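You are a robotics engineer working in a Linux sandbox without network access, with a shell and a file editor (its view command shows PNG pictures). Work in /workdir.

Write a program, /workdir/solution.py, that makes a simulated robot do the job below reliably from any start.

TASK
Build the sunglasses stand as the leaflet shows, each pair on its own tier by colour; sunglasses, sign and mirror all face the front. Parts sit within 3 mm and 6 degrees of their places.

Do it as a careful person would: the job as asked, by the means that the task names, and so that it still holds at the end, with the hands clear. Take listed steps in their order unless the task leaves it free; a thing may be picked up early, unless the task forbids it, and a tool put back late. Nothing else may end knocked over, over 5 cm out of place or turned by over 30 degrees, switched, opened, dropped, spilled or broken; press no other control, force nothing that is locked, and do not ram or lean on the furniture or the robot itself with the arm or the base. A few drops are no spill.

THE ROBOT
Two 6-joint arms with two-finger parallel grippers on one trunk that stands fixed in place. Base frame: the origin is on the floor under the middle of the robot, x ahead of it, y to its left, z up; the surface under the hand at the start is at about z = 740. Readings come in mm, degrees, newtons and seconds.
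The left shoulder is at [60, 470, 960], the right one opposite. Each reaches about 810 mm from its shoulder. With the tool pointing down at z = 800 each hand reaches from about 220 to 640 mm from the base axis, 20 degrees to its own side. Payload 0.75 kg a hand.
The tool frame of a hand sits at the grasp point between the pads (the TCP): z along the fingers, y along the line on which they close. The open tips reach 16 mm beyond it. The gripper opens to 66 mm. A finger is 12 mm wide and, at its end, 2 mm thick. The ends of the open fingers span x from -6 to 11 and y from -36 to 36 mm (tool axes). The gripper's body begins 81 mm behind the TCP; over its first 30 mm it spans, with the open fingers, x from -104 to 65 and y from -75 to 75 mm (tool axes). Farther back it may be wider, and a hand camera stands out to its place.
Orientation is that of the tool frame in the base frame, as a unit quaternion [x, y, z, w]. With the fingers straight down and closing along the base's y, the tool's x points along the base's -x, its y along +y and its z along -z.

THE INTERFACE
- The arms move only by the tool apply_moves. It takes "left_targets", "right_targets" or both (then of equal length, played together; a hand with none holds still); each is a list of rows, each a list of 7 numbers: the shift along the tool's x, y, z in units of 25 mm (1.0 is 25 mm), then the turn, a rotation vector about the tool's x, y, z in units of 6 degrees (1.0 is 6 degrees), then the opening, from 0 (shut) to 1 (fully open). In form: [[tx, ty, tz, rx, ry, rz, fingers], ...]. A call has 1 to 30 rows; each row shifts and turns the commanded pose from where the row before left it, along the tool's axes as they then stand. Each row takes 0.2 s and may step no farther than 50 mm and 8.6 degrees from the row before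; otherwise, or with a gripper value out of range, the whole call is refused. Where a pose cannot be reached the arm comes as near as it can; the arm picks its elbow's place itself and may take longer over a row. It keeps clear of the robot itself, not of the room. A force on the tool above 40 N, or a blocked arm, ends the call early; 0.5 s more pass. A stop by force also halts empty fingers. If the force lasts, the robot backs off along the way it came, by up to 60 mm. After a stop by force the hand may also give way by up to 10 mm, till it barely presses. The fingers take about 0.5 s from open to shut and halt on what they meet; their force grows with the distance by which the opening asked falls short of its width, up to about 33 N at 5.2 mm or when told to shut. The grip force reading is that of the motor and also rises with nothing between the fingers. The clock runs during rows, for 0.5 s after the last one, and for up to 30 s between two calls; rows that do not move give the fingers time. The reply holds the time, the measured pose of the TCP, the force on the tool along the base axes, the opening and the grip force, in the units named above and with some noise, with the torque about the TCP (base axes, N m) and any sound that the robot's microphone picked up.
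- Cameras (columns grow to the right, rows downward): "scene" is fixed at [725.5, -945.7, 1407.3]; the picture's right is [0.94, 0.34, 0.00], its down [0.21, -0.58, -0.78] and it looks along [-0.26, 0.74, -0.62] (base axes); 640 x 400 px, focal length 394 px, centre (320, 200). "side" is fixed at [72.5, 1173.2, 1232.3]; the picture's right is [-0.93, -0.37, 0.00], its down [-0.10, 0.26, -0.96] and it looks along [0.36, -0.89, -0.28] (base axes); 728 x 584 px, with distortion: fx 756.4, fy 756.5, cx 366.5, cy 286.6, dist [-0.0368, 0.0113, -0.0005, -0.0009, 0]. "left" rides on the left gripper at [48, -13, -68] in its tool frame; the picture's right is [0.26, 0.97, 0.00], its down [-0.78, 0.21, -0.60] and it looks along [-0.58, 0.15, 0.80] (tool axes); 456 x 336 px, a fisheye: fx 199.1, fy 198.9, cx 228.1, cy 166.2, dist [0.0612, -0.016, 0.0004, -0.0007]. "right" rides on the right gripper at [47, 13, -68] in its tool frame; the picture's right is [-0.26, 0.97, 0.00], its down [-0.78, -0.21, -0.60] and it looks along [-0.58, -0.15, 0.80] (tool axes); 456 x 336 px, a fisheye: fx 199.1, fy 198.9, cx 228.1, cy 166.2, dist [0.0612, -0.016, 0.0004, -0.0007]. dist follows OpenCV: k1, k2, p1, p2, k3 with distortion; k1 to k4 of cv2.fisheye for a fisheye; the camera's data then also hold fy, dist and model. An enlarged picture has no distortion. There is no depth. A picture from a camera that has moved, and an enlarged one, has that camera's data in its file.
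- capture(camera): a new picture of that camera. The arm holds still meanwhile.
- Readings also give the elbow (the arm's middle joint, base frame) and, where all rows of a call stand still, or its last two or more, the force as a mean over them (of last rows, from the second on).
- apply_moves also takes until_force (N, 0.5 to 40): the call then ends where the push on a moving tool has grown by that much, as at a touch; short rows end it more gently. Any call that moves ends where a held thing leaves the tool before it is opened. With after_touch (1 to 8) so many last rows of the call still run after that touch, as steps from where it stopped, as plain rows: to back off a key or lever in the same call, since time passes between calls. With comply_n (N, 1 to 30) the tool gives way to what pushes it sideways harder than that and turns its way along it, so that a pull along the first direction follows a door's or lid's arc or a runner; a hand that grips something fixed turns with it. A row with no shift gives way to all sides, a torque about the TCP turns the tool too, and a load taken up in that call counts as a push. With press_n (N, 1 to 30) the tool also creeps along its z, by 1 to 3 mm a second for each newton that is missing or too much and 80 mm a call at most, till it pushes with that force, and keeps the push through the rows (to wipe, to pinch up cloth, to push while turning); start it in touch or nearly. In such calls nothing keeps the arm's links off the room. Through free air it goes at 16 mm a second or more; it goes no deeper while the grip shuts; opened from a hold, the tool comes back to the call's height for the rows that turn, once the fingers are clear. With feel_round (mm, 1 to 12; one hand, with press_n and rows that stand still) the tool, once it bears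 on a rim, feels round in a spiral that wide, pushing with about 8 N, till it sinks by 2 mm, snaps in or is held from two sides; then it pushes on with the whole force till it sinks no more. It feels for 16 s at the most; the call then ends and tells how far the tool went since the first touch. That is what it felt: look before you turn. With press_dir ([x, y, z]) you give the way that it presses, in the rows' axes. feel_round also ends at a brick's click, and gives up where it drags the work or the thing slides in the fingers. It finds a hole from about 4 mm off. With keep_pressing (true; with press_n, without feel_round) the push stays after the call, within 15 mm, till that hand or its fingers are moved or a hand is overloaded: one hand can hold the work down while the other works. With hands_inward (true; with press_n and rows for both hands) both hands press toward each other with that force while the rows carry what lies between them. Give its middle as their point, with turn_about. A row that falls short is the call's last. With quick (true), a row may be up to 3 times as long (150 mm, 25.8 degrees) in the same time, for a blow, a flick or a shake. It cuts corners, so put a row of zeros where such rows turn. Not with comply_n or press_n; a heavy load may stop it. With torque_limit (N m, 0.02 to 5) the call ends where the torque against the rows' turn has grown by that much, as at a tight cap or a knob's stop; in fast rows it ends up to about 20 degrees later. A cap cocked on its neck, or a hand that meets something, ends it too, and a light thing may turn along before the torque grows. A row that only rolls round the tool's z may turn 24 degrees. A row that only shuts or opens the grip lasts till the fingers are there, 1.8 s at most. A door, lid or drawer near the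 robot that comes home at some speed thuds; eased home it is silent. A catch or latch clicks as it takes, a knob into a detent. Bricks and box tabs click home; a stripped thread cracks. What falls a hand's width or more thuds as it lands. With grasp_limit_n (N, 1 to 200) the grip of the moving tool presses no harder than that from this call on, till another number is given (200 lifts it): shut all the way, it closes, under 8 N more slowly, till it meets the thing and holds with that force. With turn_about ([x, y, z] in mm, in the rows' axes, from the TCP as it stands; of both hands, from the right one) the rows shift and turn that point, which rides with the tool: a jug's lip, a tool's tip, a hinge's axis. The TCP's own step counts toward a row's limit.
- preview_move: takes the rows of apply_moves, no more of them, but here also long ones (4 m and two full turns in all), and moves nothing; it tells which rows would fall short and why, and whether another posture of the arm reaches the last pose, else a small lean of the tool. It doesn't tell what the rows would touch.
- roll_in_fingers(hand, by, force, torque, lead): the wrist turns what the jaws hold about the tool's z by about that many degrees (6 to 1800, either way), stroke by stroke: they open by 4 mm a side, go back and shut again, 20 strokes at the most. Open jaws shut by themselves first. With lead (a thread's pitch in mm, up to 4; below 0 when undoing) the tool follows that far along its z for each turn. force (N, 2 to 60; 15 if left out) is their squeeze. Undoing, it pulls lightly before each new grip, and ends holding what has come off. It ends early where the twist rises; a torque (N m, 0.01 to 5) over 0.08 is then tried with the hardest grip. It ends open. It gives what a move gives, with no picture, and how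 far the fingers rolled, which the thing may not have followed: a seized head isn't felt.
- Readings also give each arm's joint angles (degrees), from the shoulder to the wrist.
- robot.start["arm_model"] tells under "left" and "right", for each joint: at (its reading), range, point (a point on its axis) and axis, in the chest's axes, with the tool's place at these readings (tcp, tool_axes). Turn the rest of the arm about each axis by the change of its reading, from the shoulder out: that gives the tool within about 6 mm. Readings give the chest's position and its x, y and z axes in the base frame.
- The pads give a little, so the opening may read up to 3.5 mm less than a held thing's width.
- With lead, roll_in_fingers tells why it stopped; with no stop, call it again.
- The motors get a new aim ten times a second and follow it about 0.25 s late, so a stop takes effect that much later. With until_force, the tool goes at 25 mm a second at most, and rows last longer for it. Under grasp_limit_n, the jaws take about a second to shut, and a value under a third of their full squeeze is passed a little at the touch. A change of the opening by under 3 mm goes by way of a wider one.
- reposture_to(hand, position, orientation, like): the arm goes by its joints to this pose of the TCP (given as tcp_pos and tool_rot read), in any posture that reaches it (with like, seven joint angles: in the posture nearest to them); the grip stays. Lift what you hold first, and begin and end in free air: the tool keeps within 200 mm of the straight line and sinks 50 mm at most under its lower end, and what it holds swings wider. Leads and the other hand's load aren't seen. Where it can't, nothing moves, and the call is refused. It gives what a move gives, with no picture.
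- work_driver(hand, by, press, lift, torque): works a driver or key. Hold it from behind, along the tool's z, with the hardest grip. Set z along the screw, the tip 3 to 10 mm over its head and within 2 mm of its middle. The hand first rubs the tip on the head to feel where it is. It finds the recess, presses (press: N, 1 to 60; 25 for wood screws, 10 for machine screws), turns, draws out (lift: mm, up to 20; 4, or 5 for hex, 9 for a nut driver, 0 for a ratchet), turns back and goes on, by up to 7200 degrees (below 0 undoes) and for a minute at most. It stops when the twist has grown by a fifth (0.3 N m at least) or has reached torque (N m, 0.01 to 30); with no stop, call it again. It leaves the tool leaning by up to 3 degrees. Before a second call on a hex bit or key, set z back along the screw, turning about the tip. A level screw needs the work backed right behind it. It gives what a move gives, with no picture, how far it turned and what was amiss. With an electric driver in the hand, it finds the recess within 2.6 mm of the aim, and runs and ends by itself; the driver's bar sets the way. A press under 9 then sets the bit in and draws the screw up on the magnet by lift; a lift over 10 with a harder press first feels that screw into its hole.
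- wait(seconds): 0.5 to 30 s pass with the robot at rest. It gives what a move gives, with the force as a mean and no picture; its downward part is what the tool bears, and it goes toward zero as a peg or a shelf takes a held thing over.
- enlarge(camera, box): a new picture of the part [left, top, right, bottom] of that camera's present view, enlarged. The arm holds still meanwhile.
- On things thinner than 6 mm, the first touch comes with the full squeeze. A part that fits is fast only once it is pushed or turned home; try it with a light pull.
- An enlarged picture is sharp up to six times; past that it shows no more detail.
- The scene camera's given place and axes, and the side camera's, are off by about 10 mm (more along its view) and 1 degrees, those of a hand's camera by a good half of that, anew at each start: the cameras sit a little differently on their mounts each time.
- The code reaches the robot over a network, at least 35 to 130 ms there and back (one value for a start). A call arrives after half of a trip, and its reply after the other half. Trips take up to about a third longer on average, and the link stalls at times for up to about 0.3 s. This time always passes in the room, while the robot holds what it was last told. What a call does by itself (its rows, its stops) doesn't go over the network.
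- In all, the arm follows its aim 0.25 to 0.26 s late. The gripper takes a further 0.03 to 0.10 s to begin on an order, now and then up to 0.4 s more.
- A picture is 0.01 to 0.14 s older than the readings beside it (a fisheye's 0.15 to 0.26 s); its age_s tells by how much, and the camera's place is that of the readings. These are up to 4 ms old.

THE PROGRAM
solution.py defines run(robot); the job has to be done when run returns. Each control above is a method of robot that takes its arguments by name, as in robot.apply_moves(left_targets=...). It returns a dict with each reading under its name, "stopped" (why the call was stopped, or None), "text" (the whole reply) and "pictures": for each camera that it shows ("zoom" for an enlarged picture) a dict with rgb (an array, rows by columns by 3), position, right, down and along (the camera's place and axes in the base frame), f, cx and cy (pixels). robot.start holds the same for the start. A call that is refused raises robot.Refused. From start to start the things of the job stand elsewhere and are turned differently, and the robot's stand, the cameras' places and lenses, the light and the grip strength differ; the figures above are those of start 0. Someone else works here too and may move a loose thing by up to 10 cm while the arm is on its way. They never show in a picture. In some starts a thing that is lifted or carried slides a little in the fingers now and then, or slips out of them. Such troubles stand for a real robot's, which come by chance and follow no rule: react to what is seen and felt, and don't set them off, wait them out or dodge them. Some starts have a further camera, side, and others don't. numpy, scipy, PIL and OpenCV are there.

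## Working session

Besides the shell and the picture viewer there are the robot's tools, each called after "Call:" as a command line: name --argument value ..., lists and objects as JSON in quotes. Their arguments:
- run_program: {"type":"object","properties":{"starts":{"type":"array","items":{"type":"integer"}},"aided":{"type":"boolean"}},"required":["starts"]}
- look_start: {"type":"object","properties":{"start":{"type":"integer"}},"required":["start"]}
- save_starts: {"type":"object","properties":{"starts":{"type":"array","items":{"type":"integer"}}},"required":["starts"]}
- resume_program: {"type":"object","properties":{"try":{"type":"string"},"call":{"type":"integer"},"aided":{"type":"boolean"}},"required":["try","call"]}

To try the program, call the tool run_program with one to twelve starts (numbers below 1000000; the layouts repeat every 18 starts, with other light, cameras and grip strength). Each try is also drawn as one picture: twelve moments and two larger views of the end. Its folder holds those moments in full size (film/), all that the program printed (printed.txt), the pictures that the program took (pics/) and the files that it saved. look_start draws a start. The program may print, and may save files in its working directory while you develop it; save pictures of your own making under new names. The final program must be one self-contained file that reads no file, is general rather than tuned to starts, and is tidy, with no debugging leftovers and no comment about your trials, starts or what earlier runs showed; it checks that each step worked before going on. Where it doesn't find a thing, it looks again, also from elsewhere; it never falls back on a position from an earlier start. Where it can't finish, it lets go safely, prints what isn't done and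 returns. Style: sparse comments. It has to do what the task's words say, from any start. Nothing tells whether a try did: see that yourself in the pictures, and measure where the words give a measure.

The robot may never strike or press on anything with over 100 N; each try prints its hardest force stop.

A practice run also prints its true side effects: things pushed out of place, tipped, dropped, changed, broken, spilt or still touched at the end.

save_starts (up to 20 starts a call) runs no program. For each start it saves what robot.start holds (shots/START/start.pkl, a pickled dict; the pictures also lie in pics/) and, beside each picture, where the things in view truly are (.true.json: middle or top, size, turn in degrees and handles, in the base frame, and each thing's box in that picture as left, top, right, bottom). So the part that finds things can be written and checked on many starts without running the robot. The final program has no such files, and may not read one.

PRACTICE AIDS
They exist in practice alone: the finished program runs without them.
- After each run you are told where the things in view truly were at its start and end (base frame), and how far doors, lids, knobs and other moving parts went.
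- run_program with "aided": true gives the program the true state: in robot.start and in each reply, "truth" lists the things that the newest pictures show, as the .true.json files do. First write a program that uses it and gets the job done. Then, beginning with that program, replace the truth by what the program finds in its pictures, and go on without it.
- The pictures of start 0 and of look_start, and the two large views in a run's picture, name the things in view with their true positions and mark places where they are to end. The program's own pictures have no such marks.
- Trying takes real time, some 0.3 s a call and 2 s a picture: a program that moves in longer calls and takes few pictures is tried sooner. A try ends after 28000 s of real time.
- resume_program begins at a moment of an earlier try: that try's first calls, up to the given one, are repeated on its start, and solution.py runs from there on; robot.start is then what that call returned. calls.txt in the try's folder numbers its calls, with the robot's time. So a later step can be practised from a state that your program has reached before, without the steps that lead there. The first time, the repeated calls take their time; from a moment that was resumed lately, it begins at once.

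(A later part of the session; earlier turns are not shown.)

```bash
cd /workdir; cat src/f_world.py src/g_plan.py
```

```text
from c_parts import *  #D
from e_arm import *  #D

# ---------------------------------------------------------------- what is known of the arms and the parts

CALIBRATION_DOUBT = np.r_[[2.5, 2, 2, 3, 2, 3], [0, 0.15, 0.3, 0.5, 0.8, 0], [3, 3, 3, 0.3, 0.3, 0.3], LOCAL_DOUBT,
                          [4, 4, 9, 0.6, 0.6, 0.6]]
PROPPED = np.array([0, 0, 7, 5, 5, 0])
MODEL_DOUBT = np.array([0.15, 0.15, 0.2, 0.2, 0.2, 0.15])


def on_table(shift, turn):
    return np.array([shift, shift, 0.2, 0.1, 0.1, turn])


def lying(T, rest):
    """The pose near T in which a part lies on the table in this way."""
    level = T @ inv(rest)
    return flat(*level[:2, 3], TABLE, heading(level[:3, 0])) @ rest


class Part:
    """A thing and its pose: in the base frame, or in the tool's frame while a hand holds it."""

    def __init__(self, kind, shape, T, span):
        self.kind, self.shape, self.T, self.span = kind, shape, T, span
        self.hand, self.built, self.score, self.unseen = None, False, 0.0, 0
        self.parent = self.place = self.shuns = None

    def where(self):
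        return self.hand.tool() @ self.T if self.hand else self.T


class World:
    """One Kalman filter over both arms' calibration and the poses of all parts."""

    def __init__(self, arms):
        self.arms, self.parts, self.cov = arms, [], np.zeros((0, 0))
        for arm in arms:
            arm.span, arm.seen_from = self.extend(CALIBRATION), arm.q
            self.cov[arm.span, arm.span] = np.diag(CALIBRATION_DOUBT ** 2)

    def extend(self, n):
        self.cov = np.pad(self.cov, (0, n))
        return slice(len(self.cov) - n, len(self.cov))

    def add(self, kind, T, doubt):
        part = Part(kind, SHAPES[kind], T, self.extend(6))
        self.parts.append(part)
        self.put(part, T, doubt)
        return part

    def put(self, part, T, doubt, hand=None, link=None):
        """Sets a part's pose anew; link tells how it moves with the filter's other numbers."""
        part.T, part.hand = T, hand
        link = np.zeros((6, len(self.cov))) if link is None else link
        shared = link @ self.cov
        own = shared @ link.T
        self.cov[part.span], self.cov[:, part.span] = shared, shared.T
        self.cov[part.span, part.span] = own
        self.blur([part], doubt)

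    def tie(self, part, parent, T, doubt):
        """Sets a part at the pose T in another's frame."""
        link = np.zeros((6, len(self.cov)))
        link[:, parent.span] = adjoint(inv(T))
        self.put(part, parent.T @ T, doubt, None, link)

    def blur(self, parts, doubt):
        """Adds a shared doubt, given along the axes of the base or, for a held part, at the fingertips."""
        frame, root = pose(PINCH if parts[0].hand else parts[0].T[:3, 3]), np.zeros((len(self.cov), 6))
        for part in parts:
            root[part.span] = adjoint(inv(part.T) @ frame) * doubt
        self.cov += root @ root.T

    def age(self, arm, kept=1.0):
        """The part of an arm's error that the calibration lacks changes as the arm moves or bears a load."""
        way = norm((arm.q - arm.seen_from) * [1, 1, 1, 0.7, 0.7, 0.4])
        kept *= np.exp(-(way / 50) ** 2 - way / 400 - 0.001)
        rows = np.arange(arm.span.start, arm.span.stop)
        local = rows[LOCAL]
        self.cov[local] *= kept
        self.cov[:, local] *= kept
        self.cov[local, local] += (1 - kept ** 2) * LOCAL_DOUBT ** 2
        self.cov[rows, rows] += (1 - kept ** 2) * (0.01 * CALIBRATION_DOUBT) ** 2
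        arm.cal[LOCAL] *= kept
        arm.seen_from = arm.q

    def predict(self, arm, part):
        """A part's pose in an arm's camera, and how that depends on the filter's numbers."""
        link = np.zeros((6, len(self.cov)))
        if part.span:
            link[:, part.span] = np.eye(6)
        if part.hand is arm:
            T = inv(arm.eye()) @ part.T
            link[:, arm.span][:, MOUNT] = -adjoint(inv(T))
        else:
            T = inv(arm.camera()) @ part.T
            link[:, arm.span] = -adjoint(inv(part.T)) @ arm.sensitivity()
        return T, link

    def absorb(self, arm, part, fit):
        total = np.zeros(len(self.cov))
        for _ in range(2):
            T, link = self.predict(arm, part)
            sight = unit(inv(T)[:3, 3] - part.shape.centre)
            floor = np.diag(MODEL_DOUBT ** 2)
            floor[:3, :3] += np.outer(sight, sight) * (0.003 * norm(T[:3, 3])) ** 2
            floor *= max(1, fit.strain / 2.5) ** 4
            shared = self.cov @ link.T
            gain = shared @ np.linalg.inv(np.eye(6) + fit.info @ (link @ shared + floor))
            step = gain @ (fit.info @ (twist(inv(T) @ fit.T) + link @ total) + fit.pull) - total
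            total += step
            for other in self.arms:
                other.cal += step[other.span]
            for other in self.parts:
                other.T = other.T @ nudge(step[other.span])
        self.cov -= gain @ fit.info @ shared.T
        self.cov = (self.cov + self.cov.T) / 2
        part.score = fit.score

    def screens(self, arm, part):
        """The solids that may hide a part from an arm's camera, in that camera's frame."""
        view = inv(arm.camera())
        solids = [moved(fingers(other.width, -38 if other is arm else -60).screen, view @ other.tool())
                  for other in self.arms]
        target = app(view @ part.where(), part.shape.centre)
        for other in self.parts:
            T = view @ other.where()
            centre = app(T, other.shape.centre)
            along = np.clip(centre @ target / (target @ target), 0, 1)
            if other is not part and norm(centre - along * target) < other.shape.radius + along * part.shape.radius:
                solids.append(moved(other.shape.screen, T))
        return np.concatenate(solids)

    def fit(self, arm, pic, part, extra=0.0):
        T, link = self.predict(arm, part)
        cov = 2 * link @ self.cov @ link.T + np.diag((2 * MODEL_DOUBT) ** 2) + extra
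        return Fit(pic, part.shape, T, cov, self.screens(arm, part))

    def locate_camera(self, arm, pic):
        """Finds how the camera sits on the hand, from a picture of the fingers."""
        tips = Part("fingers", fingers(arm.width), np.eye(4), None)
        tips.hand, pic.blind[:] = arm, False
        T, link = self.predict(arm, tips)
        fit = Fit(pic, tips.shape, T, link @ self.cov @ link.T + np.diag(MODEL_DOUBT ** 2), tips.shape.core[:0])
        if fit.score > 0.4:
            self.absorb(arm, tips, fit)
        return fit.score > 0.4

    def silhouettes(self, arm, pic, parts):
        mask, view = np.zeros(pic.rgb.shape[:2], np.uint8), inv(arm.camera())
        hulls = [app(inv(arm.eye()), points) for points in np.split(fingers(arm.width, -45).edges[:, :3], 2)]
        for part in parts:
            hulls += list(app(view @ part.where(), part.shape.corners).reshape(-1, 8, 3))
        for points in hulls:
            if points[:, 2].min() > 1:
                cv2.fillConvexPoly(mask, cv2.convexHull(pic.project(points).clip(-9000, 9000).astype(np.int32)), 1)
        return cv2.dilate(mask, np.ones((5, 5), np.uint8)) > 0

    def proposals(self, arm, pic, shape, rest, known, allowed):
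        """Poses on the table at which the shape's spots fall on unexplained patches of their own tint."""
        spots = shape.spots[shape.spots[:, 3:6] @ rest[2, :3] > -0.9]
        spots = spots[RNG.permutation(len(spots))[:90]]
        points, normals, tints = app(rest, spots[:, :3]), spots[:, 3:6] @ rest[:3, :3].T, spots[:, 6].astype(int)
        key, camera, period = tints.min(), arm.camera(), shape.period if abs(rest[2, 2]) > 0.99 else 360
        masks = {t: cv2.morphologyEx(np.uint8(pic.tints[t] > 0.5), cv2.MORPH_OPEN, np.ones((2, 2))) for t in set(tints)}
        pixels = np.argwhere(masks[key] & ~known)[:, ::-1]
        if len(pixels) < 60:
            return []
        costs = np.full((ANY + 1, *(pic.size[::-1] + 2)), 0.45, np.float32)
        for tint, mask in masks.items():
            gap = cv2.distanceTransform(1 - mask, cv2.DIST_L2, 3) * (camera[2, 3] - TABLE) / pic.f[0]
            costs[tint, 1:-1, 1:-1] = np.where(known, 0.45, np.minimum(gap / 4, 1))

        def cost(cloud):
            T = inv(camera) @ pose(np.c_[cloud[:, :2], np.full(len(cloud), TABLE)], spin(2, cloud[:, 2]))
            uv = np.clip(np.rint(pic.project(app(T, points))) + 1, 0, pic.size + 1).astype(int)
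            facing = (unit(inv(T)[:, None, :3, 3] - points) * normals).sum(2) > 0.1
            weight = np.where(facing, 1, 0.3 if shape.plain else 0.01)
            return (weight * costs[tints, uv[..., 1], uv[..., 0]]).sum(1) / weight.sum(1)

        yaw, anchor = RNG.uniform(0, 360, 2000), RNG.choice(points[tints == key], 2000)
        rays = pic.rays(RNG.choice(pixels, 2000)) @ camera[:3, :3].T
        hits = camera[:3, 3] + rays * (TABLE + anchor[:, 2:] - camera[2, 3]) / np.minimum(rays[:, 2:], -0.05)
        cloud = np.c_[(hits - (spin(2, yaw) @ anchor[..., None])[..., 0])[:, :2], yaw]
        for keep, jitter in ((24, 8), (18, 5), (12, 3), (8, 1.5), (6, 0)):
            cloud = cloud[allowed(cloud[:, :2])]
            if not len(cloud):
                return []
            value, leaders = cost(cloud), []
            while len(leaders) < keep and value.min() < (0.7 if jitter else 0.3):
                leaders.append(cloud[value.argmin()])
                offset = cloud - leaders[-1]
                turn = (offset[:, 2] + period / 2) % period - period / 2
                value[(norm(offset[:, :2], axis=1) < 0.25 * shape.radius) & (abs(turn) < 25)] = 1
            cloud = np.repeat(np.reshape(leaders, (-1, 3)), 40 if jitter else 1, 0)
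            spread = jitter * np.r_[[max(1, shape.radius / 90)] * 2, 1] * (np.arange(len(cloud)) % 40 > 0)[:, None]
            cloud = cloud + spread * RNG.normal(size=cloud.shape)
        return [flat(x, y, TABLE, yaw) @ rest for x, y, yaw in cloud]

    def guess(self, arm, pic, kind, T, slack):
        """Fits a shape near a pose that was proposed from this same picture; slack lets it lie less flat."""
        part = Part(kind, SHAPES[kind], T, None)
        seen, link = self.predict(arm, part)
        root = adjoint(inv(T) @ pose(app(T, part.shape.centre))) * (on_table(60, 30) + slack)
        sight, up = unit(inv(seen)[:3, 3] - part.shape.centre), T[2, :3]
        info = np.linalg.inv(2 * link @ self.cov @ link.T + root @ root.T + np.diag(MODEL_DOUBT ** 2))
        across = (np.eye(3) - np.outer(sight, sight)) @ adjoint(pose(-part.shape.centre))[:3]
        info += across.T @ across / (2.5 + (part.shape.radius / 70) ** 2) ** 2
        info[3:, 3:] += np.outer(up, up) / 5 ** 2
        return Fit(pic, part.shape, seen, np.linalg.inv(info), self.screens(arm, part))

    def search(self, arm, pic, wanted, allowed, slack=0):
        """Adds the parts that this picture shows, of the wanted (kind, resting pose) pairs."""
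        known, found = self.silhouettes(arm, pic, self.parts), []
        fits = [(self.guess(arm, pic, kind, T, slack), kind, rest) for kind, rest in wanted
                for T in self.proposals(arm, pic, SHAPES[kind], rest, known, allowed)]
        self.tried = [(f, k, arm.camera() @ f.T) for f, k, _ in fits if f.n]  #D
        for fit, kind, rest in sorted(fits, key=lambda f: -(f[0].score + f[0].weakest / 2) * f[0].fill):
            if fit.score < 0.44 or fit.weakest < 0.3 or fit.fill < 0.5 or fit.n < 40 or not self.missing(kind):
                continue
            if kind in SLOTS and fit.facing < 0.15:
                continue
            uv = pic.project(app(fit.T, SHAPES[kind].spots[:, :3]))
            shows = pic.inside(uv, 0)
            if not shows.any() or known[tuple(uv[shows].astype(int).T[::-1])].mean() > 0.45:
                continue
            part = Part(kind, SHAPES[kind], lying(arm.camera() @ fit.T, rest), None)
            if shows.mean() > 0.75:
                part = self.add(kind, part.T, on_table(60, 30) + (0.5 * PROPPED if kind == "leaflet" else slack))
                self.absorb(arm, part, fit)
                found.append(part)
            known |= self.silhouettes(arm, pic, [part])
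        return found

    def missing(self, kind):
        return COUNT[kind] - sum(part.kind == kind for part in self.parts)
from f_world import *  #D

# ---------------------------------------------------------------- room to move

FINGER = np.array([[x, y, z, r] for z, y, r, xs in (
    (14.5, 1.2, 1.5, (0, 3.3, 6.7)), (9, 2.9, 2.8, (-1.5, 3, 7.5)), (1, 4.9, 4, (-3, 2.5, 7.5)),
    (-10, 7.8, 6, (-5.5, 1.5, 8)), (-24, 11, 9.5, (-8, 8)), (-42, 13, 13, (-11, 10)), (-62, 13, 15, (-13, 12)))
    for x in xs])
BODY = np.array([[x, y, -98, 18] for x in (-14, 14) for y in (-60, -30, 0, 30, 60)] + [
    [-80, -16, -130, 30], [-80, 16, -130, 30], [-48, 0, -135, 22], [38, 0, -100, 12], [0, 0, -140, 35],
    [0, 0, -190, 40]])
ROOM = np.array([[0, 0, 500, 120, 600, 500], [0, 0, 455, 165, 520, 455], [0, 0, TABLE - 500, 2000, 2000, 500]])


def spheres(opening, arm=None, load=None):
    """The hand, and the corners and edges of what it carries, as spheres in the tool's frame."""
    finger = FINGER + [0, opening / 2, 0, 0]
    balls = [finger, finger * [1, -1, 1, 1], BODY, [[*app(arm.mount, [0, 0, -9]), 17] if arm else [53, 0, -75, 22]]]
    if load:
        shape, T = load
        points = np.r_[shape.corners[:24], shape.edges[::max(1, len(shape.edges) // 70), :3]]
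        balls.append(np.c_[app(T, points), np.zeros(len(points))])
    return np.vstack(balls)


def limb(arm, q, balls):
    """The hand's spheres and the forearm's in the base frame, for each posture: middles and radii."""
    _, places, _ = arm.chain(q + arm.error(q))
    forearm = np.linspace(places[..., 3, :], places[..., 2, :], 5, axis=-2)
    return np.concatenate([app(arm.tool(q), balls[:, :3]), forearm], -2), np.r_[balls[:, 3], [38] * 5]


class Obstacles:
    def __init__(self, things, balls=(np.zeros((0, 3)), []), room=ROOM):
        """From (shape, pose) pairs and spheres."""
        frames = [T @ shape.frames for shape, T in things]
        self.frames = inv(np.concatenate([pose(balls[0]), *frames, pose(room[:, :3])]))
        self.halves = np.concatenate([0 * balls[0], *(shape.halves for shape, T in things), room[:, 3:]])
        self.radii = np.pad(balls[1], (0, len(self.halves) - len(balls[1])))

    def distance(self, points, radii=0.0, table=True):
        """The least gap to any box, for each row of points."""
        middle = points.reshape(-1, 3).mean(0)
        reach = norm(points - middle, axis=-1).max() + np.max(radii) + 50 + self.radii
        near = norm(np.maximum(abs(app(self.frames, middle[None])[:, 0]) - self.halves, 0), axis=1) < reach
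        near[-1] &= table
        gap, flat_points = np.full(points.size // 3, 100.0), points.reshape(-1, 3).T.astype(np.float32)
        for rows in np.array_split(np.flatnonzero(near), 1 + near.sum() * len(gap) // 300000):
            frames, halves = self.frames[rows].astype(np.float32), self.halves[rows, :, None].astype(np.float32)
            out = abs(frames[:, :3, :3] @ flat_points + frames[:, :3, 3:]) - halves
            gaps = np.sqrt((np.maximum(out, 0) ** 2).sum(1)) + np.minimum(out.max(1), 0) - self.radii[rows, None]
            gap = np.minimum(gap, gaps.min(0, initial=100))
        return np.minimum((gap.reshape(points.shape[:-1]) - radii).min(-1), 50.0)

    def clearance(self, arm, q, balls, table=True):
        """The gap between the obstacles and the hand or forearm, for each posture."""
        return self.distance(*limb(arm, q, balls), table)


def reachable(arm, T):
    """The postures for these tool poses, and how much ease each has left (below 0: out of reach)."""
    q = arm.joints(T)
    apart = norm(T[..., :2, 3] - arm.shoulder[:2], axis=-1)
    return q, np.minimum(arm.ease(q), (apart - 190) / 3)


def route(arm, goal, obstacles, balls):
    """Joint waypoints to the goal that keep well clear of things, lifting or drawing back the hand as needed."""
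    nodes = [arm.q, goal]
    for T in arm.tool(np.array(nodes)):
        inward = unit((arm.shoulder - T[:3, 3]) * [1, 1, 0])
        shifts = [up * Z + back * inward for up, back in ((45, 0), (110, 0), (100, 60), (190, 110), (20, 130))]
        q, ease = reachable(arm, pose(shifts) @ T)
        nodes += list(q[ease > -4])
    nodes += [arm.home, np.r_[goal[0], arm.home[1:]], np.r_[arm.q[0], arm.home[1:]]]
    known = {}

    def length(i, j):
        return norm((nodes[i] - nodes[j]) * [1, 1, 1, 0.5, 0.5, 0.25]) + 6

    def risk(i, j):
        if (i, j) not in known:
            q = np.linspace(nodes[i], nodes[j], 3 + int(length(i, j) / 2.2))
            gap, tips = obstacles.clearance(arm, q, balls), arm.fk(q)[:, :3, 3]
            needed = np.minimum(22, np.min([g - 1 + 0.2 * norm(tips - p, axis=1) for g, p in ends], axis=0))
            known[i, j] = 12 * np.maximum(needed - gap, 0).max() + 1000 * (gap < np.minimum(needed - 2, 3)).any()
        return known[i, j]

    ends = list(zip(obstacles.clearance(arm, np.array(nodes[:2]), balls), arm.fk(np.array(nodes[:2]))[:, :3, 3]))
    paths = [(0, *via, 1) for n in range(3) for via in itertools.permutations(range(2, len(nodes)), n)]
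    best, chosen = 1000, None
    for cost, path in sorted((sum(length(*leg) for leg in itertools.pairwise(path)), path) for path in paths):
        for leg in itertools.pairwise(path):
            cost += risk(*leg) if cost < best else 0
        if cost < best:
            best, chosen = cost, path
    return chosen and [nodes[i] for i in chosen[1:]]


def pointing(yaw, tilt):
    """The tool's axes when it points down, leaning by tilt towards the heading yaw, with the camera trailing."""
    return spin(2, yaw) @ spin(1, -tilt) @ np.diag([-1.0, 1, -1])


def viewpoints(arm, target, distance, obstacles, balls, slope=0):
    """Postures from which the camera sees the target past the fingers, the steepest and easiest first."""
    turn, tilt, scale = lattice((0, -25, 25, -50, 50), (-10, 5, 20, 35, 50, 65), (1, 0.85, 1.2)).T
    R = pointing(heading(target - arm.shoulder) + turn, tilt)
    sight = unit([-0.24, 0.1 * arm.side, 1])
    T = pose(target - (R @ (arm.mount[:3, 3] + np.outer(distance * scale, sight))[..., None])[..., 0], R)
    q, ease = reachable(arm, T)
    cost = abs(tilt + 14 - slope) + 0.3 * abs(turn) + 100 * abs(scale - 1) + 3 * np.maximum(8 - ease, 0)
    for i in np.argsort(cost):
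        if ease[i] > 0 and obstacles.clearance(arm, q[i:i + 1], balls)[0] > 25:
            yield cost[i], q[i]


# ---------------------------------------------------------------- grips

ROUGH = 30


def pair(x, y, z, axis, width, cost=ROUGH):
    return [((x, y, z), axis, width, cost), ((-x, -y, z), axis, width, cost)]


def bar_pinches(high, end):
    return [((0, 0, high), Y, 24, 0), *pair(30, 0, high, Y, 24), *pair(end, 0, high, Y, 24, ROUGH + 10)]


def glasses_pinches(half):
    return [((0, 0, half + 8), Y, 6, 0), *pair(64, 0, half + 4, Y, 6),
            *(((x, y, half + 11), X, 3.2, ROUGH) for x in (-69.5, 69.5) for y in (30, 70))]


PINCHES = {  # where the pads meet the part, the axis along which they close, the width there, and a cost
    "plinth": [((0, 8, 30), X, 24, 0), ((0, 20, 50), X, 12, 25), ((0, 26, 62), Y, 22, 29),
               *(((0, 26, 60), spin(1, roll)[:, 0], 15, 40) for roll in (-18, 18))],
    "beam": [((0, 0, 7.5), X, 28, 0), ((0, 0, 19.5), Y, 48, 20), *pair(0, 42, 6.5, X, 28),
             *pair(8, 42, 6, Z, 12), *pair(-8, 42, 6, Z, 12), ((0, 0, 14), X, 28, ROUGH)],
    "temple bar": [*bar_pinches(7.5, 62), *pair(30, 0, 5, Z, 10), *pair(0, 7, 5, Z, 10),
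                   *pair(79.5, 0, 17.6, X, 7, 150)],
    "grooved bar": [*bar_pinches(9, 50), *pair(30, 8, 7.5, Z, 15), *pair(-30, 8, 7.5, Z, 15), *pair(0, 8, 7.5, Z, 15)],
    "post": [((0, 0, 40), X, 24, 0), ((0, 0, 40), Y, 48, 6), ((0, 0, 74), X, 12, 20), ((0, 0, 74), Y, 22, 20),
             ((0, 0, 15), X, 24, ROUGH), ((0, 0, 15), Y, 48, ROUGH)],
    "cap": [((0, 0, 40), Y, 37.7, 0), ((0, 0, 40), X, 51.7, 8), ((0, 0, 22), Y, 37.7, ROUGH),
            ((0, 0, 22), X, 51.7, ROUGH), *pair(10, 0, 26.7, Z, 53.5), *pair(0, 5, 26.7, Z, 53.5)],
    "sign": [((0, 0, 19), Y, 5, 0), *pair(31, 0, 17, Y, 5), ((0, 0, -2), Y, 5, ROUGH),
             *pair(26, 2.5, 9, Z, 38), *pair(-26, 2.5, 9, Z, 38)],
    "mirror": [((0, 0, 50), Y, 6.2, 0), *pair(36, 0, 46, Y, 6.2), *pair(38, 0, 22, Y, 6.2),
               *pair(0, 2.5, -6, X, 36), *pair(28, 2.5, 31, Z, 62), *pair(-28, 2.5, 31, Z, 62)],
    "yellow sunglasses": glasses_pinches(21.5), "teal sunglasses": glasses_pinches(21),
    "pink sunglasses": glasses_pinches(23)}


SKEWS = {"temple bar": {24: (20, 35, 44)}, "grooved bar": {24: (20, 35, 44)}, "beam": {28: (20, 35)},
         "post": {12: (20, 35), 24: (20,)}, "cap": {37.7: (20,)}}  # by the width between the pads


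class Grips:
    """All the ways to hold one kind of part: tool poses in its frame, leaning about the line between the pads.
    A part far out may be met askew: the shutting fingers then turn it."""

    def __init__(self, kind):
        rows = []
        for (point, axis, width, cost), side, tilt in itertools.product(PINCHES[kind], (1, -1), range(-180, 180, 9)):
            down = Y if axis is Z else unit(axis[2] * axis - Z)
            skews = SKEWS.get(kind, {}).get(width, ()) * (26 < abs(tilt) < 55)
            grip = pose(point, np.c_[np.cross(side * axis, down), side * axis, down] @ spin(1, tilt)) @ pose(-PINCH)
            for skew in (0, *skews, *np.negative(skews)):
                rows.append((about(point, skew) @ grip, grip, width, min(width + 14 + 0.75 * abs(skew), OPEN), skew,
                             cost + 1.5 * abs(skew)))
        columns = [np.array(column) for column in zip(*rows)]
        poses, openings = columns[0], columns[3]
        own, hands = Obstacles([(SHAPES[kind], np.eye(4))], room=ROOM[:0]), np.array([spheres(o) for o in openings])
        coming = behind(poses, np.array([[0], [15], [35]]))
        free = own.distance(app(coming, hands[..., :3]), hands[..., 3]).min(0) > 1
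        self.poses, self.squared, self.widths, self.openings, self.skews, self.costs = (c[free] for c in columns)
        self.firm = (self.costs < ROUGH) & (self.skews == 0)
        lowest = (app(self.squared, hands[free, :, :3])[..., 2] - hands[free, :, 3]).min(1)
        self.upright = (self.squared[:, 2, 2] < -0.55) & (lowest > 0.5) & (kind not in SLOTS)
        points, bodies = (app(self.poses, p[None]) for p in (PINCH, -120 * Z))
        crossed = abs(self.poses[:, :3, 1] @ self.poses[:, :3, 1].T) < 0.5
        apart = norm(points - points[:, 0], axis=2) > 20
        self.shareable = (crossed | apart) & (norm(bodies - bodies[:, 0], axis=2) > 195)


def access(arm, T, openings, obstacles, rise, margin=0, away=raised):
    """What it costs the open hand to go to each of these poses, as a rule from above (infinite where it cannot)."""
    cost, rows = np.full(len(T), np.inf), np.flatnonzero((T[:, 2, 2] < 0.2) & (abs(T[:, 2, 1]) < 0.5))
    q, ease = reachable(arm, away(T[rows], np.array([0, 0.25, 0.6, 1])[:, None] * rise))
    ease, tilt = ease.min(0), np.degrees(np.arctan2(T[rows, 2, 0], -T[rows, 2, 2]))
    usable = (ease > margin) & (abs(q[0] - q[-1]).max(1) < 50)
    for opening in set(openings[rows[usable]]):
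        some, balls = usable & (openings[rows] == opening), spheres(opening, arm)
        height = (app(T[rows[some]], balls[:, :3])[..., 2] - balls[:, 3] * np.where(balls[:, 3] > 5, 1.25, 1)).min(1)
        some[some] = height > TABLE + 0.5 + margin / 2
        if some.any():
            gap = obstacles.clearance(arm, q[:, some], balls, False).min(0)
            cost[rows[some]] = np.where(gap > 2 + margin / 2, 2.5 * np.maximum(12 - gap, 0), np.inf)
    cost[rows] += 1.5 * np.maximum(12 - ease, 0) + 8 * np.clip(4 - ease, 0, 4) + 0.12 * abs(tilt) + 0.1 * abs(tilt - 20)
    return cost
```

```bash
cd /workdir; cat src/h_cell.py src/i_hands.py
```

```text
from g_plan import *  #D
import dbg  #D

# ---------------------------------------------------------------- looking and moving

RESTS = {kind: SHAPES[kind].rests() for kind in PINCHES if kind != "plinth"}
MOVABLE = set(RESTS) - set(SLOTS)
SLID = np.array([2.1, 0.35, 2.1, 1, 3.5, 0.9])


def in_workspace(xy):
    return (abs(xy - [540, -60]) < [340, 720]).all(1)


def frame(arm, target, half):
    """The corners of a square round the target that faces the arm's camera."""
    return target + half * lattice((-1, 1), (-1, 1), (0,)) @ arm.camera()[:3, :3].T


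class Cell(World):
    """The two arms at the table: they look, find things and move without touching them."""

    def __init__(self, robot):
        super().__init__([Arm(robot, "right"), Arm(robot, "left")])
        self.lost, self.drawn, self.unsure, self.surveyed = [], set(), [], False
        for arm in self.arms:
            arm.home = arm.ik(pose((310, arm.side * 540, 1040), pointing(arm.side * 15, 0)))

    def obstacles(self, *but, more=(), **others):
        things = [(part.shape, part.T) for part in self.parts if not part.hand and part not in but]
        return Obstacles(things + [*more], **others)

    def hand(self, arm):
        return spheres(max(arm.opening, arm.width), arm, arm.held and (arm.held.shape, arm.held.T))

    def other(self, arm):
        return self.arms[arm is self.arms[0]]

    def travel(self, arm, goal, alone=True):
        """Takes an arm to a posture by a free way; unless both are to work together, the other makes room."""
        other = self.other(arm)
        if alone and abs(other.q - other.home).max() > 5:
            self.travel(other, other.home, False)
        if arm.adrift:
            arm.anchor()
        path = route(arm, goal, self.obstacles(balls=limb(other, other.q, self.hand(other))), self.hand(arm))
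        if not path:
            raise Trouble("no free way for the %s arm" % arm.name)
        if arm.move(path):
            raise Trouble("the %s arm was stopped on its way" % arm.name)

    def reach(self, arm, T, pace=0.5, push=None, partly=False):
        """Moves the tool to the pose T in a straight line or, with partly, as far that way as it can go."""
        here = arm.tool()
        way = twist(inv(here) @ T)
        n = 1 + int(max(norm(way[:3]) / (6 if partly else 12), norm(way[3:]) / 4))
        q, ease = reachable(arm, np.array([here @ nudge(way * (i + 1) / n) for i in range(n)]))
        q = q[np.minimum.accumulate(ease) > (-5 if partly else -9)]
        if len(q) < n and not partly:
            raise Trouble("out of the %s arm's reach" % arm.name)
        if len(q) and arm.move(q[(len(q) + 1) % 2::2] if partly else q, pace, push):
            raise Trouble("the %s arm was stopped" % arm.name)

    def lift(self, arm, height, pace=0.5):
        self.reach(arm, raised(arm.tool(), height), pace, partly=True)

    def look(self, arm, points, *first):
        """Takes a picture of these points and refines the poses of the known parts in it; tells which fitted."""
        pic = arm.zoom(points)
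        self.age(arm)
        middle, fits, absent = np.mean(points, 0), {}, []
        nearest = sorted(self.parts, key=lambda p: norm(app(p.where(), p.shape.centre) - middle))
        for part in [*first, *(p for p in nearest if p not in first and p.hand in (None, arm))]:
            cam = app(self.predict(arm, part)[0], part.shape.edges[::9, :3])
            if len(fits) < 7 and (pic.inside(pic.project(cam)) & (cam[:, 2] > 15)).mean() > 0.25 * (part not in first):
                fits[part] = fit = self.track(arm, pic, part)
                plain = fit.expected > 0.5 and np.median(cam[:, 2]) < 430 and part.kind not in ("holder", "leaflet")
                if plain and not (fit.good or part.built or part.hand) and fit.score < 0.3 and fit.fill < 0.75:
                    absent.append(part)
        dbg.looked(self, arm, pic, fits)  #D
        for part in absent:
            self.forget(part)
        if any(self.missing(kind) for kind in SHAPES):
            self.discover(arm, pic)
        return [part for part, fit in fits.items() if fit.good]

    def track(self, arm, pic, part):
        """Fits a part where it should be, and also a little farther off if it is held or may have been moved."""
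        fit = self.fit(arm, pic, part)
        if part.hand or (not fit.good and not part.built and fit.expected > 0.4):
            before = self.cov.copy()
            slid = SLID * (np.array([3, 1, 3, 1, 3, 1]) if fit.weakest < 0.2 else 1) if fit.good else 3 * SLID
            self.blur([part], slid if part.hand else on_table(9, 7))
            wider = self.fit(arm, pic, part)
            better = wider.score * wider.n > 1.02 * fit.score * fit.n + 2 and wider.strain < 3
            if wider.good and (better if fit.good else wider.score > 0.42):
                dbg.log("  wider", part.kind, fit.good and twist(inv(fit.T) @ wider.T), "%.2f %d" % (fit.score, fit.n))  #D
                fit = wider
            else:
                self.cov = before
        if fit.good:
            self.absorb(arm, part, fit)
        if part.kind in SLOTS and fit.score > 0.45 and fit.facing < -0.3 and not (part.hand or part.built):
            dbg.log("  flip", part.kind)  #D
            self.tie(part, part, HALF_TURN, on_table(0.5, 0.5))
        return fit

    def forget(self, part):
        dbg.log("  forget", part.kind, part.where()[:3, 3])  #D
        if part in self.parts:
            self.lost.append(part.where()[:3, 3])
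            self.parts.remove(part)
        if part.hand:
            part.hand.held = None

    def view(self, target, distance, slope=0, skip=0, arms=None):
        """Takes the better placed arm to where it sees the target; tells which, or None."""
        obstacles = self.obstacles()
        options = [(cost + 15 * (arm.side * target[1] < 0) + 40 * bool(arm.held), arm, q) for arm in arms or self.arms
                   for cost, q in itertools.islice(viewpoints(arm, target, distance, obstacles, self.hand(arm), slope),
                                                   skip, skip + 1)]
        if not options:
            return None
        _, arm, q = min(options, key=lambda option: option[0])
        self.travel(arm, q)
        return arm

    def scan(self, target, distance=330, slope=0, skip=0, span=0.58):
        arm = self.view(target, distance, slope, skip)
        if arm:
            self.look(arm, frame(arm, target, span * distance))

    def discover(self, arm, pic):
        """Looks for missing parts: upright at first, and lying in any way once something has been lost."""
        wanted = [(kind, rest) for kind in SHAPES if self.missing(kind) and kind != "holder"
                  for rest in [pose((0, 0, HOLDER_TOP * (kind in SLOTS))), *RESTS.get(kind, []) * bool(self.lost)]]
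        found = self.search(arm, pic, wanted, in_workspace, PROPPED * bool(self.lost))
        for part in [part for part in found if part.kind in SLOTS and part.T[2, 2] > 0.9][:1]:
            self.place_holder(part)
        self.unsure += [part for part in found if self.lost and part.kind in RESTS
                        and not (part.kind in SLOTS and part.T[2, 2] > 0.9)]
        dbg.found(self, arm, pic, found)  #D

    def identify(self, part):
        """Looks closely, from several sides, which way up a part lies that may have fallen, and whether it lies flat."""
        kind, shape, size = part.kind, part.shape, part.shape.high - part.shape.low
        flipped = [part.T @ pose(shape.centre, R) @ pose(-shape.centre) for R in Rotation.create_group("O").as_matrix()
                   if abs(abs(R @ size) - size).max() < 3 and (shape.period == 360 or R[0].sum() > 0)]

        def height(T):
            return app(T, shape.corners)[:, 2].min() - TABLE
        poses = [lying(T, rest) for T in flipped for rest in (np.eye(4), *RESTS[kind]) if abs(rest[2, 2] - T[2, 2]) < 0.4
                 and max(rest[2, :3] @ T[2, :3], (rest @ HALF_TURN)[2, :3] @ T[2, :3] * (shape.period == 180)) > 0.9]
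        level = np.arange(len(poses) + len(flipped)) < len(poses)
        poses += [raised(T, max(-height(T), 0)) for T in flipped]
        doubts = [on_table(7, 5) + PROPPED * (not flat) for flat in level]
        evidence, scores = np.zeros((2, len(poses)))
        for slope, skip in ((15, 0), (50, 1), (40, 4)):
            if not (arm := self.view(app(part.T, shape.centre), 130 + shape.radius, slope, skip)):
                continue
            pic = arm.zoom(app(part.T, shape.corners), 0.08)
            self.age(arm)
            self.parts.remove(part)
            for i, T in enumerate(poses):
                root = adjoint(inv(T) @ pose(app(T, shape.centre))) * doubts[i]
                fit = self.fit(arm, pic, Part(kind, shape, T, None), root @ root.T)
                if fit.good and height(arm.camera() @ fit.T) > -3.5:
                    poses[i], doubts[i] = arm.camera() @ fit.T, 0.4 * doubts[i]
                    evidence[i] += (fit.score - 0.2) * fit.fill * np.sqrt(fit.extent) * (1 if level[i] else 0.9)
                    scores[i] = max(scores[i], fit.score)
            self.parts.append(part)
            best = evidence.argmax()
            self.put(part, poses[best], doubts[best] + 1)
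            dbg.looked(self, arm, pic, {part: self.fit(arm, pic, part)})  #D
        dbg.log("IDENTIFY", kind, evidence, level.sum(), scores.round(2).tolist(), part.T[2])  #D
        if scores.max() < 0.42:
            self.forget(part)

    def the(self, kind):
        return next((part for part in self.parts if part.kind == kind), None)

    def place_holder(self, part):
        """The holder stands under the sign or the mirror, with the other of the two in its second slot."""
        holder = self.the("holder") or self.add("holder", part.T, np.ones(6))
        self.tie(holder, part, inv(SLOTS[part.kind]), on_table(0.5, 0.5))
        for kind in set(SLOTS) - {part.kind} - self.drawn:
            self.tie(self.the(kind) or self.add(kind, part.T, np.ones(6)), holder, SLOTS[kind], on_table(0.5, 0.5))

    def calibrate(self, arm):
        """Looks at the fingers, half shut and open; against a poor background, again from elsewhere."""
        for turn in (0, 20, -20):
            seen = []
            for opening in (24, OPEN):
                arm.jaws(opening)
                seen.append(self.locate_camera(arm, arm.enlarge([120, 60, 336, 276])))
            dbg.log("MOUNT", arm.name, seen, arm.cal[MOUNT])  #D
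            if all(seen):
                return
            self.travel(arm, arm.home + [turn, 0, 0, 0, 0, 0])

    def survey(self):
        for arm in self.arms:
            self.calibrate(arm)
        for x, y in [(360, 330), (380, 110), (560, 110), (560, 350)]:
            self.scan(np.array([x, y, TABLE + 15]))
        for y in (240, 450, 0, -250, -500):
            if self.missing("leaflet"):
                self.scan(np.array([740, y, TABLE + 130]), 500, 65, span=0.7)
        for x, y in [(560, -110), (360, -130), (350, -350), (370, -550), (530, -520), (520, -320), (690, -520),
                     (690, -310), (690, -110)]:
            self.scan(np.array([x, y, TABLE + 15]))
        for part in [part for part in self.parts if part.score < 0.55 and part.kind in MOVABLE]:
            if part in self.parts and any(self.missing(kind) for kind in RESTS):
                self.parts.remove(part)  # it may have been taken for a part like it
                self.scan(part.T[:3, 3], 290)
        self.surveyed = True

    def find_missing(self):
        """Looks for what is missing, first near where it was lost, then all over and from other sides."""
        spots = lattice((330, 490, 650), range(450, -601, -175), (TABLE + 15,))
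        near = np.r_[self.lost[-1][:2] if self.lost else (400, 500), TABLE + 15]
        spots = sorted(spots, key=lambda spot: norm(spot - near))
        ways = ((330, 0, 0), (300, 40, 1), (420, 50, 2))
        looks = [(spot, *way) for some in ([near], spots[:4], spots[4:]) for way in ways for spot in some]
        for look in looks:
            while self.unsure:
                if (part := self.unsure.pop()) in self.parts and not (part.hand or part.built):
                    self.identify(part)
            if not any(self.missing(kind) for kind in SHAPES):
                return
            self.scan(*look)
from h_cell import *  #D

# ---------------------------------------------------------------- picking and placing

GRIPS = {kind: Grips(kind) for kind in PINCHES}
HOVER = 55
IN_GRIP = np.array([0.7, 0.15, 0.7, 0.3, 1.5, 0.3])


class Hands(Cell):
    """Picks parts up, slides them, sets them down and passes them from hand to hand."""

    def costs(self, kind, T, obstacles, rise=HOVER, only=True, away=raised):
        """What each grip of each arm costs on a part that lies at T."""
        grips = GRIPS[kind]
        costs = np.full((2, len(grips.costs)), np.inf)
        for arm, row, some in zip(self.arms, costs, np.broadcast_to(only, costs.shape)):
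            row[some] = access(arm, T @ grips.poses[some], grips.openings[some], obstacles, rise, 0, away)
        return costs + grips.costs

    def watch(self, arm, part, *others, around=None):
        points = np.r_[app(part.where(), part.shape.corners), frame(arm, app(part.where(), part.shape.centre), 35)]
        if around is not None:
            points = np.r_[points, app(around, lattice((-45, 45), (-45, 45), (-25, 10)))]
        return self.look(arm, points, part, *others)

    def check_held(self, arm, *others, around=None):
        part = arm.held
        self.blur([part], IN_GRIP)
        seen = self.watch(arm, part, *others, around=around)
        part.unseen = 0 if part in seen else part.unseen + 1
        if part.unseen:
            raise Trouble("the %s does not show in the hand" % part.kind)
        return seen

    def close_on(self, part, arm, g, skew=0):
        """Takes the open hand the last way to a grip and shuts it; a skewed hand turns the part square to the pads."""
        grips = GRIPS[part.kind]
        grip, width, opening = grips.squared[g], grips.widths[g], arm.opening
        point = app(grip, PINCH)
        for _ in range(4):
            self.reach(arm, part.T @ about(point, skew) @ grip, 0.3)
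            miss = app(inv(part.T) @ arm.tool(), PINCH) - point
            dbg.log("  at grip", miss)  #D
            if norm(miss[:2]) < 2 and abs(miss[2]) < 1.2:
                break
        arm.jaws(0)
        dbg.log("  width", arm.width, width)  #D
        if not -4.5 < arm.width - width < 2 + 0.4 * abs(skew) or arm.width < 1:
            arm.jaws(opening)
            raise Trouble("the fingers missed the %s" % part.kind)
        shift = app(inv(arm.tool()) @ part.T, point) - PINCH
        left = np.sign(skew) * np.clip(3 * (arm.width - width + 0.8), 0, abs(skew))
        doubt = np.array([2, 0.3, 2, 0.6, 2, 0.6]) + abs(skew) * np.array([0.05, 0.02, 0.03, 0.1, 0.05, 0.1])
        self.put(part, pose(shift * [1, 0, 1]) @ inv(about(point, left) @ grip), doubt, arm)
        arm.held, arm.grip, arm.wide = part, g, opening

    def grasp(self, part, arm, g, skew=0, away=raised):
        """Takes the open hand to a part by sight and grips it."""
        grips = GRIPS[part.kind]
        dbg.log("GRASP", part.kind, arm.name, g, part.T[:3, 3], "tilt", np.degrees(np.arcsin((part.T @ grips.poses[g])[2, 0])).round(), "skew", grips.skews[g], "at", app(grips.poses[g], PINCH))  #D
        grip = about(app(grips.poses[g], PINCH), skew) @ grips.poses[g]
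        arm.opening = grips.openings[g] + 0.5 * abs(skew)
        self.travel(arm, arm.joints(away(part.T @ grip, HOVER)))
        self.blur([part], on_table(1, 1))
        if part not in self.watch(arm, part):
            if not part.built:
                self.forget(part)
            raise Trouble("the %s is not where it was" % part.kind)
        cost = access(arm, (part.T @ grip)[None], np.array([arm.opening]), self.obstacles(part), HOVER, -4, away)
        if np.isinf(cost[0]):
            raise Trouble("the %s has moved" % part.kind)
        self.reach(arm, away(part.T @ grip, 25))
        self.reach(arm, away(part.T @ grip, 5 + 0.4 * abs(grips.skews[g])))
        if part not in self.watch(arm, part) and part not in self.parts:
            raise Trouble("the %s has gone" % part.kind)
        self.close_on(part, arm, g, skew + grips.skews[g])

    def pick(self, part, arm, g):
        self.grasp(part, arm, g)
        self.drawn.add(part.kind)
        self.lift(arm, HOVER - 10)
        self.check_held(arm)
        dbg.log("  held", twist(pose(-PINCH) @ part.T @ GRIPS[part.kind].squared[g] @ pose(PINCH)))  #D

    def carry(self, arm, goal, pace=0.2, push=None):
        """Takes the held part to a pose; tells by how much the readings miss it."""
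        self.reach(arm, goal @ inv(arm.held.T), pace, push)
        miss = twist(inv(goal) @ arm.held.where())
        dbg.log("  carry", " " if push is None else "T", miss, arm.force)  #D
        return miss

    def release(self, arm):
        part, T = arm.held, arm.held.where()
        arm.jaws(arm.wide)
        arm.held = None
        self.put(part, T, np.array([2, 2, 2, 1, 1, 1.5]))
        return part

    def drag(self, part, arm, g, goal, skew=0):
        """Slides a part over the table in the grip, without lifting it."""
        self.grasp(part, arm, g, skew)
        lead = np.zeros(3)
        try:
            for _ in range(4):
                self.carry(arm, pose(lead) @ goal, 0.15, 0)
                miss = (goal - part.where())[:3, 3] * [1, 1, 0]
                lead += 0.8 * miss
                if norm(miss) < 4 or norm(lead) > 40:
                    break
        finally:
            arm.relax()
            self.release(arm)
            height = TABLE + HOLDER_TOP * (part.kind in SLOTS)
            self.put(part, flat(*part.T[:2, 3], height, heading(part.T[:3, 0])), on_table(4, 4))
            if part.kind in SLOTS:
                self.place_holder(part)
        self.lift(arm, HOVER)
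        self.watch(arm, part)

    def set_down(self, arm, goal):
        self.travel(arm, arm.joints(raised(goal, 35) @ inv(arm.held.T)))
        self.check_held(arm)
        self.carry(arm, raised(goal, 6))
        self.carry(arm, goal, push=0)
        part = self.release(arm)
        self.put(part, flat(*part.T[:2, 3], TABLE, heading(part.T[:3, 0])), on_table(3, 2))
        self.lift(arm, HOVER)
        self.watch(arm, part)

    def meeting(self, giver, costs):
        """A pose in the air for the held part and a grip on it for the other hand, given what each grip costs."""
        part, taker, obstacles = giver.held, self.other(giver), self.obstacles()
        grips, own = GRIPS[part.kind], spheres(giver.wide, giver)
        own = Obstacles([], (app(inv(part.T), own[:, :3]), own[:, 3]), ROOM[:0])
        hands = np.array([spheres(opening, taker) for opening in grips.openings])
        gaps = own.distance(app(behind(grips.poses, np.array([[0], [20], [45]])), hands[..., :3]), hands[..., 3]).min(0)
        costs = np.where((gaps > 7) & (grips.skews == 0), costs + 2 * np.maximum(25 - gaps, 0), np.inf)
        T = pose(RNG.uniform((300, -200, 850), (540, 200, 1150), (5000, 3)), Rotation.random(5000, RNG).as_matrix())

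        def effort(arm, tools):
            q, ease = reachable(arm, behind(tools, np.array([[0], [45]])))
            ease = np.where(abs(q[0] - q[1]).max(1) < 30, ease.min(0), -1)
            return q, np.where(ease > 3, 1.5 * np.maximum(20 - ease, 0) + 15 * (1 + tools[:, 2, 2]), np.inf)

        q, cost = effort(giver, T @ inv(part.T))
        rows = np.flatnonzero(np.isfinite(cost))
        rows = rows[obstacles.clearance(giver, q[:, rows], self.hand(giver)).min(0) > 35]
        best = (np.inf,)
        for g in np.argsort(costs)[:60]:
            if costs[g] < best[0]:
                other_q, total = effort(taker, T[rows] @ grips.poses[g])
                total += cost[rows] + costs[g]
                for i in np.argsort(total)[:6]:
                    arms = Obstacles([], limb(giver, q[0, rows[i]], spheres(giver.wide, giver)[-len(BODY):]))
                    if (total[i] < best[0] and obstacles.clearance(taker, other_q[:, i], hands[g]).min() > 35
                            and arms.clearance(taker, other_q[:, i], hands[g][-len(BODY):]).min() > 25):
                        best = total[i], q[0, rows[i]], g
        if np.isinf(best[0]):
            raise Trouble("no way to pass the %s to the other hand" % part.kind)
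        dbg.log("PASS", part.kind, giver.name, round(best[0]), "gap", gaps[best[2]].round(), giver.tool(best[1])[:3, 3], "at", app(grips.poses[best[2]], PINCH))  #D
        return best[1:]

    def hand_over(self, giver, costs):
        part, taker = giver.held, self.other(giver)
        q, g = self.meeting(giver, costs)
        self.travel(giver, q)
        self.check_held(giver)
        hold, grip, taker.opening = part.T, GRIPS[part.kind].poses[g], GRIPS[part.kind].openings[g]
        self.put(part, part.where(), np.array([5, 5, 5, 2, 2, 2]))
        giver.held = None
        try:
            self.travel(taker, taker.joints(behind(part.T @ grip, 45)), False)
            for distance in (22, 4):
                if part not in self.watch(taker, part):
                    raise Trouble("the %s does not show in the other hand" % part.kind)
                self.reach(taker, behind(part.T @ grip, distance), 0.3)
            self.close_on(part, taker, g)
        except Trouble:
            if part not in self.parts:
                self.parts.append(part)
                self.lost.pop()
            self.put(part, hold, IN_GRIP, giver)
            giver.held = part
            self.reach(taker, behind(taker.tool(), 25))
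            raise
        giver.jaws(giver.wide)
        self.reach(giver, behind(giver.tool(), 45), 0.3)
        self.travel(giver, giver.home, False)
        self.check_held(taker)
```

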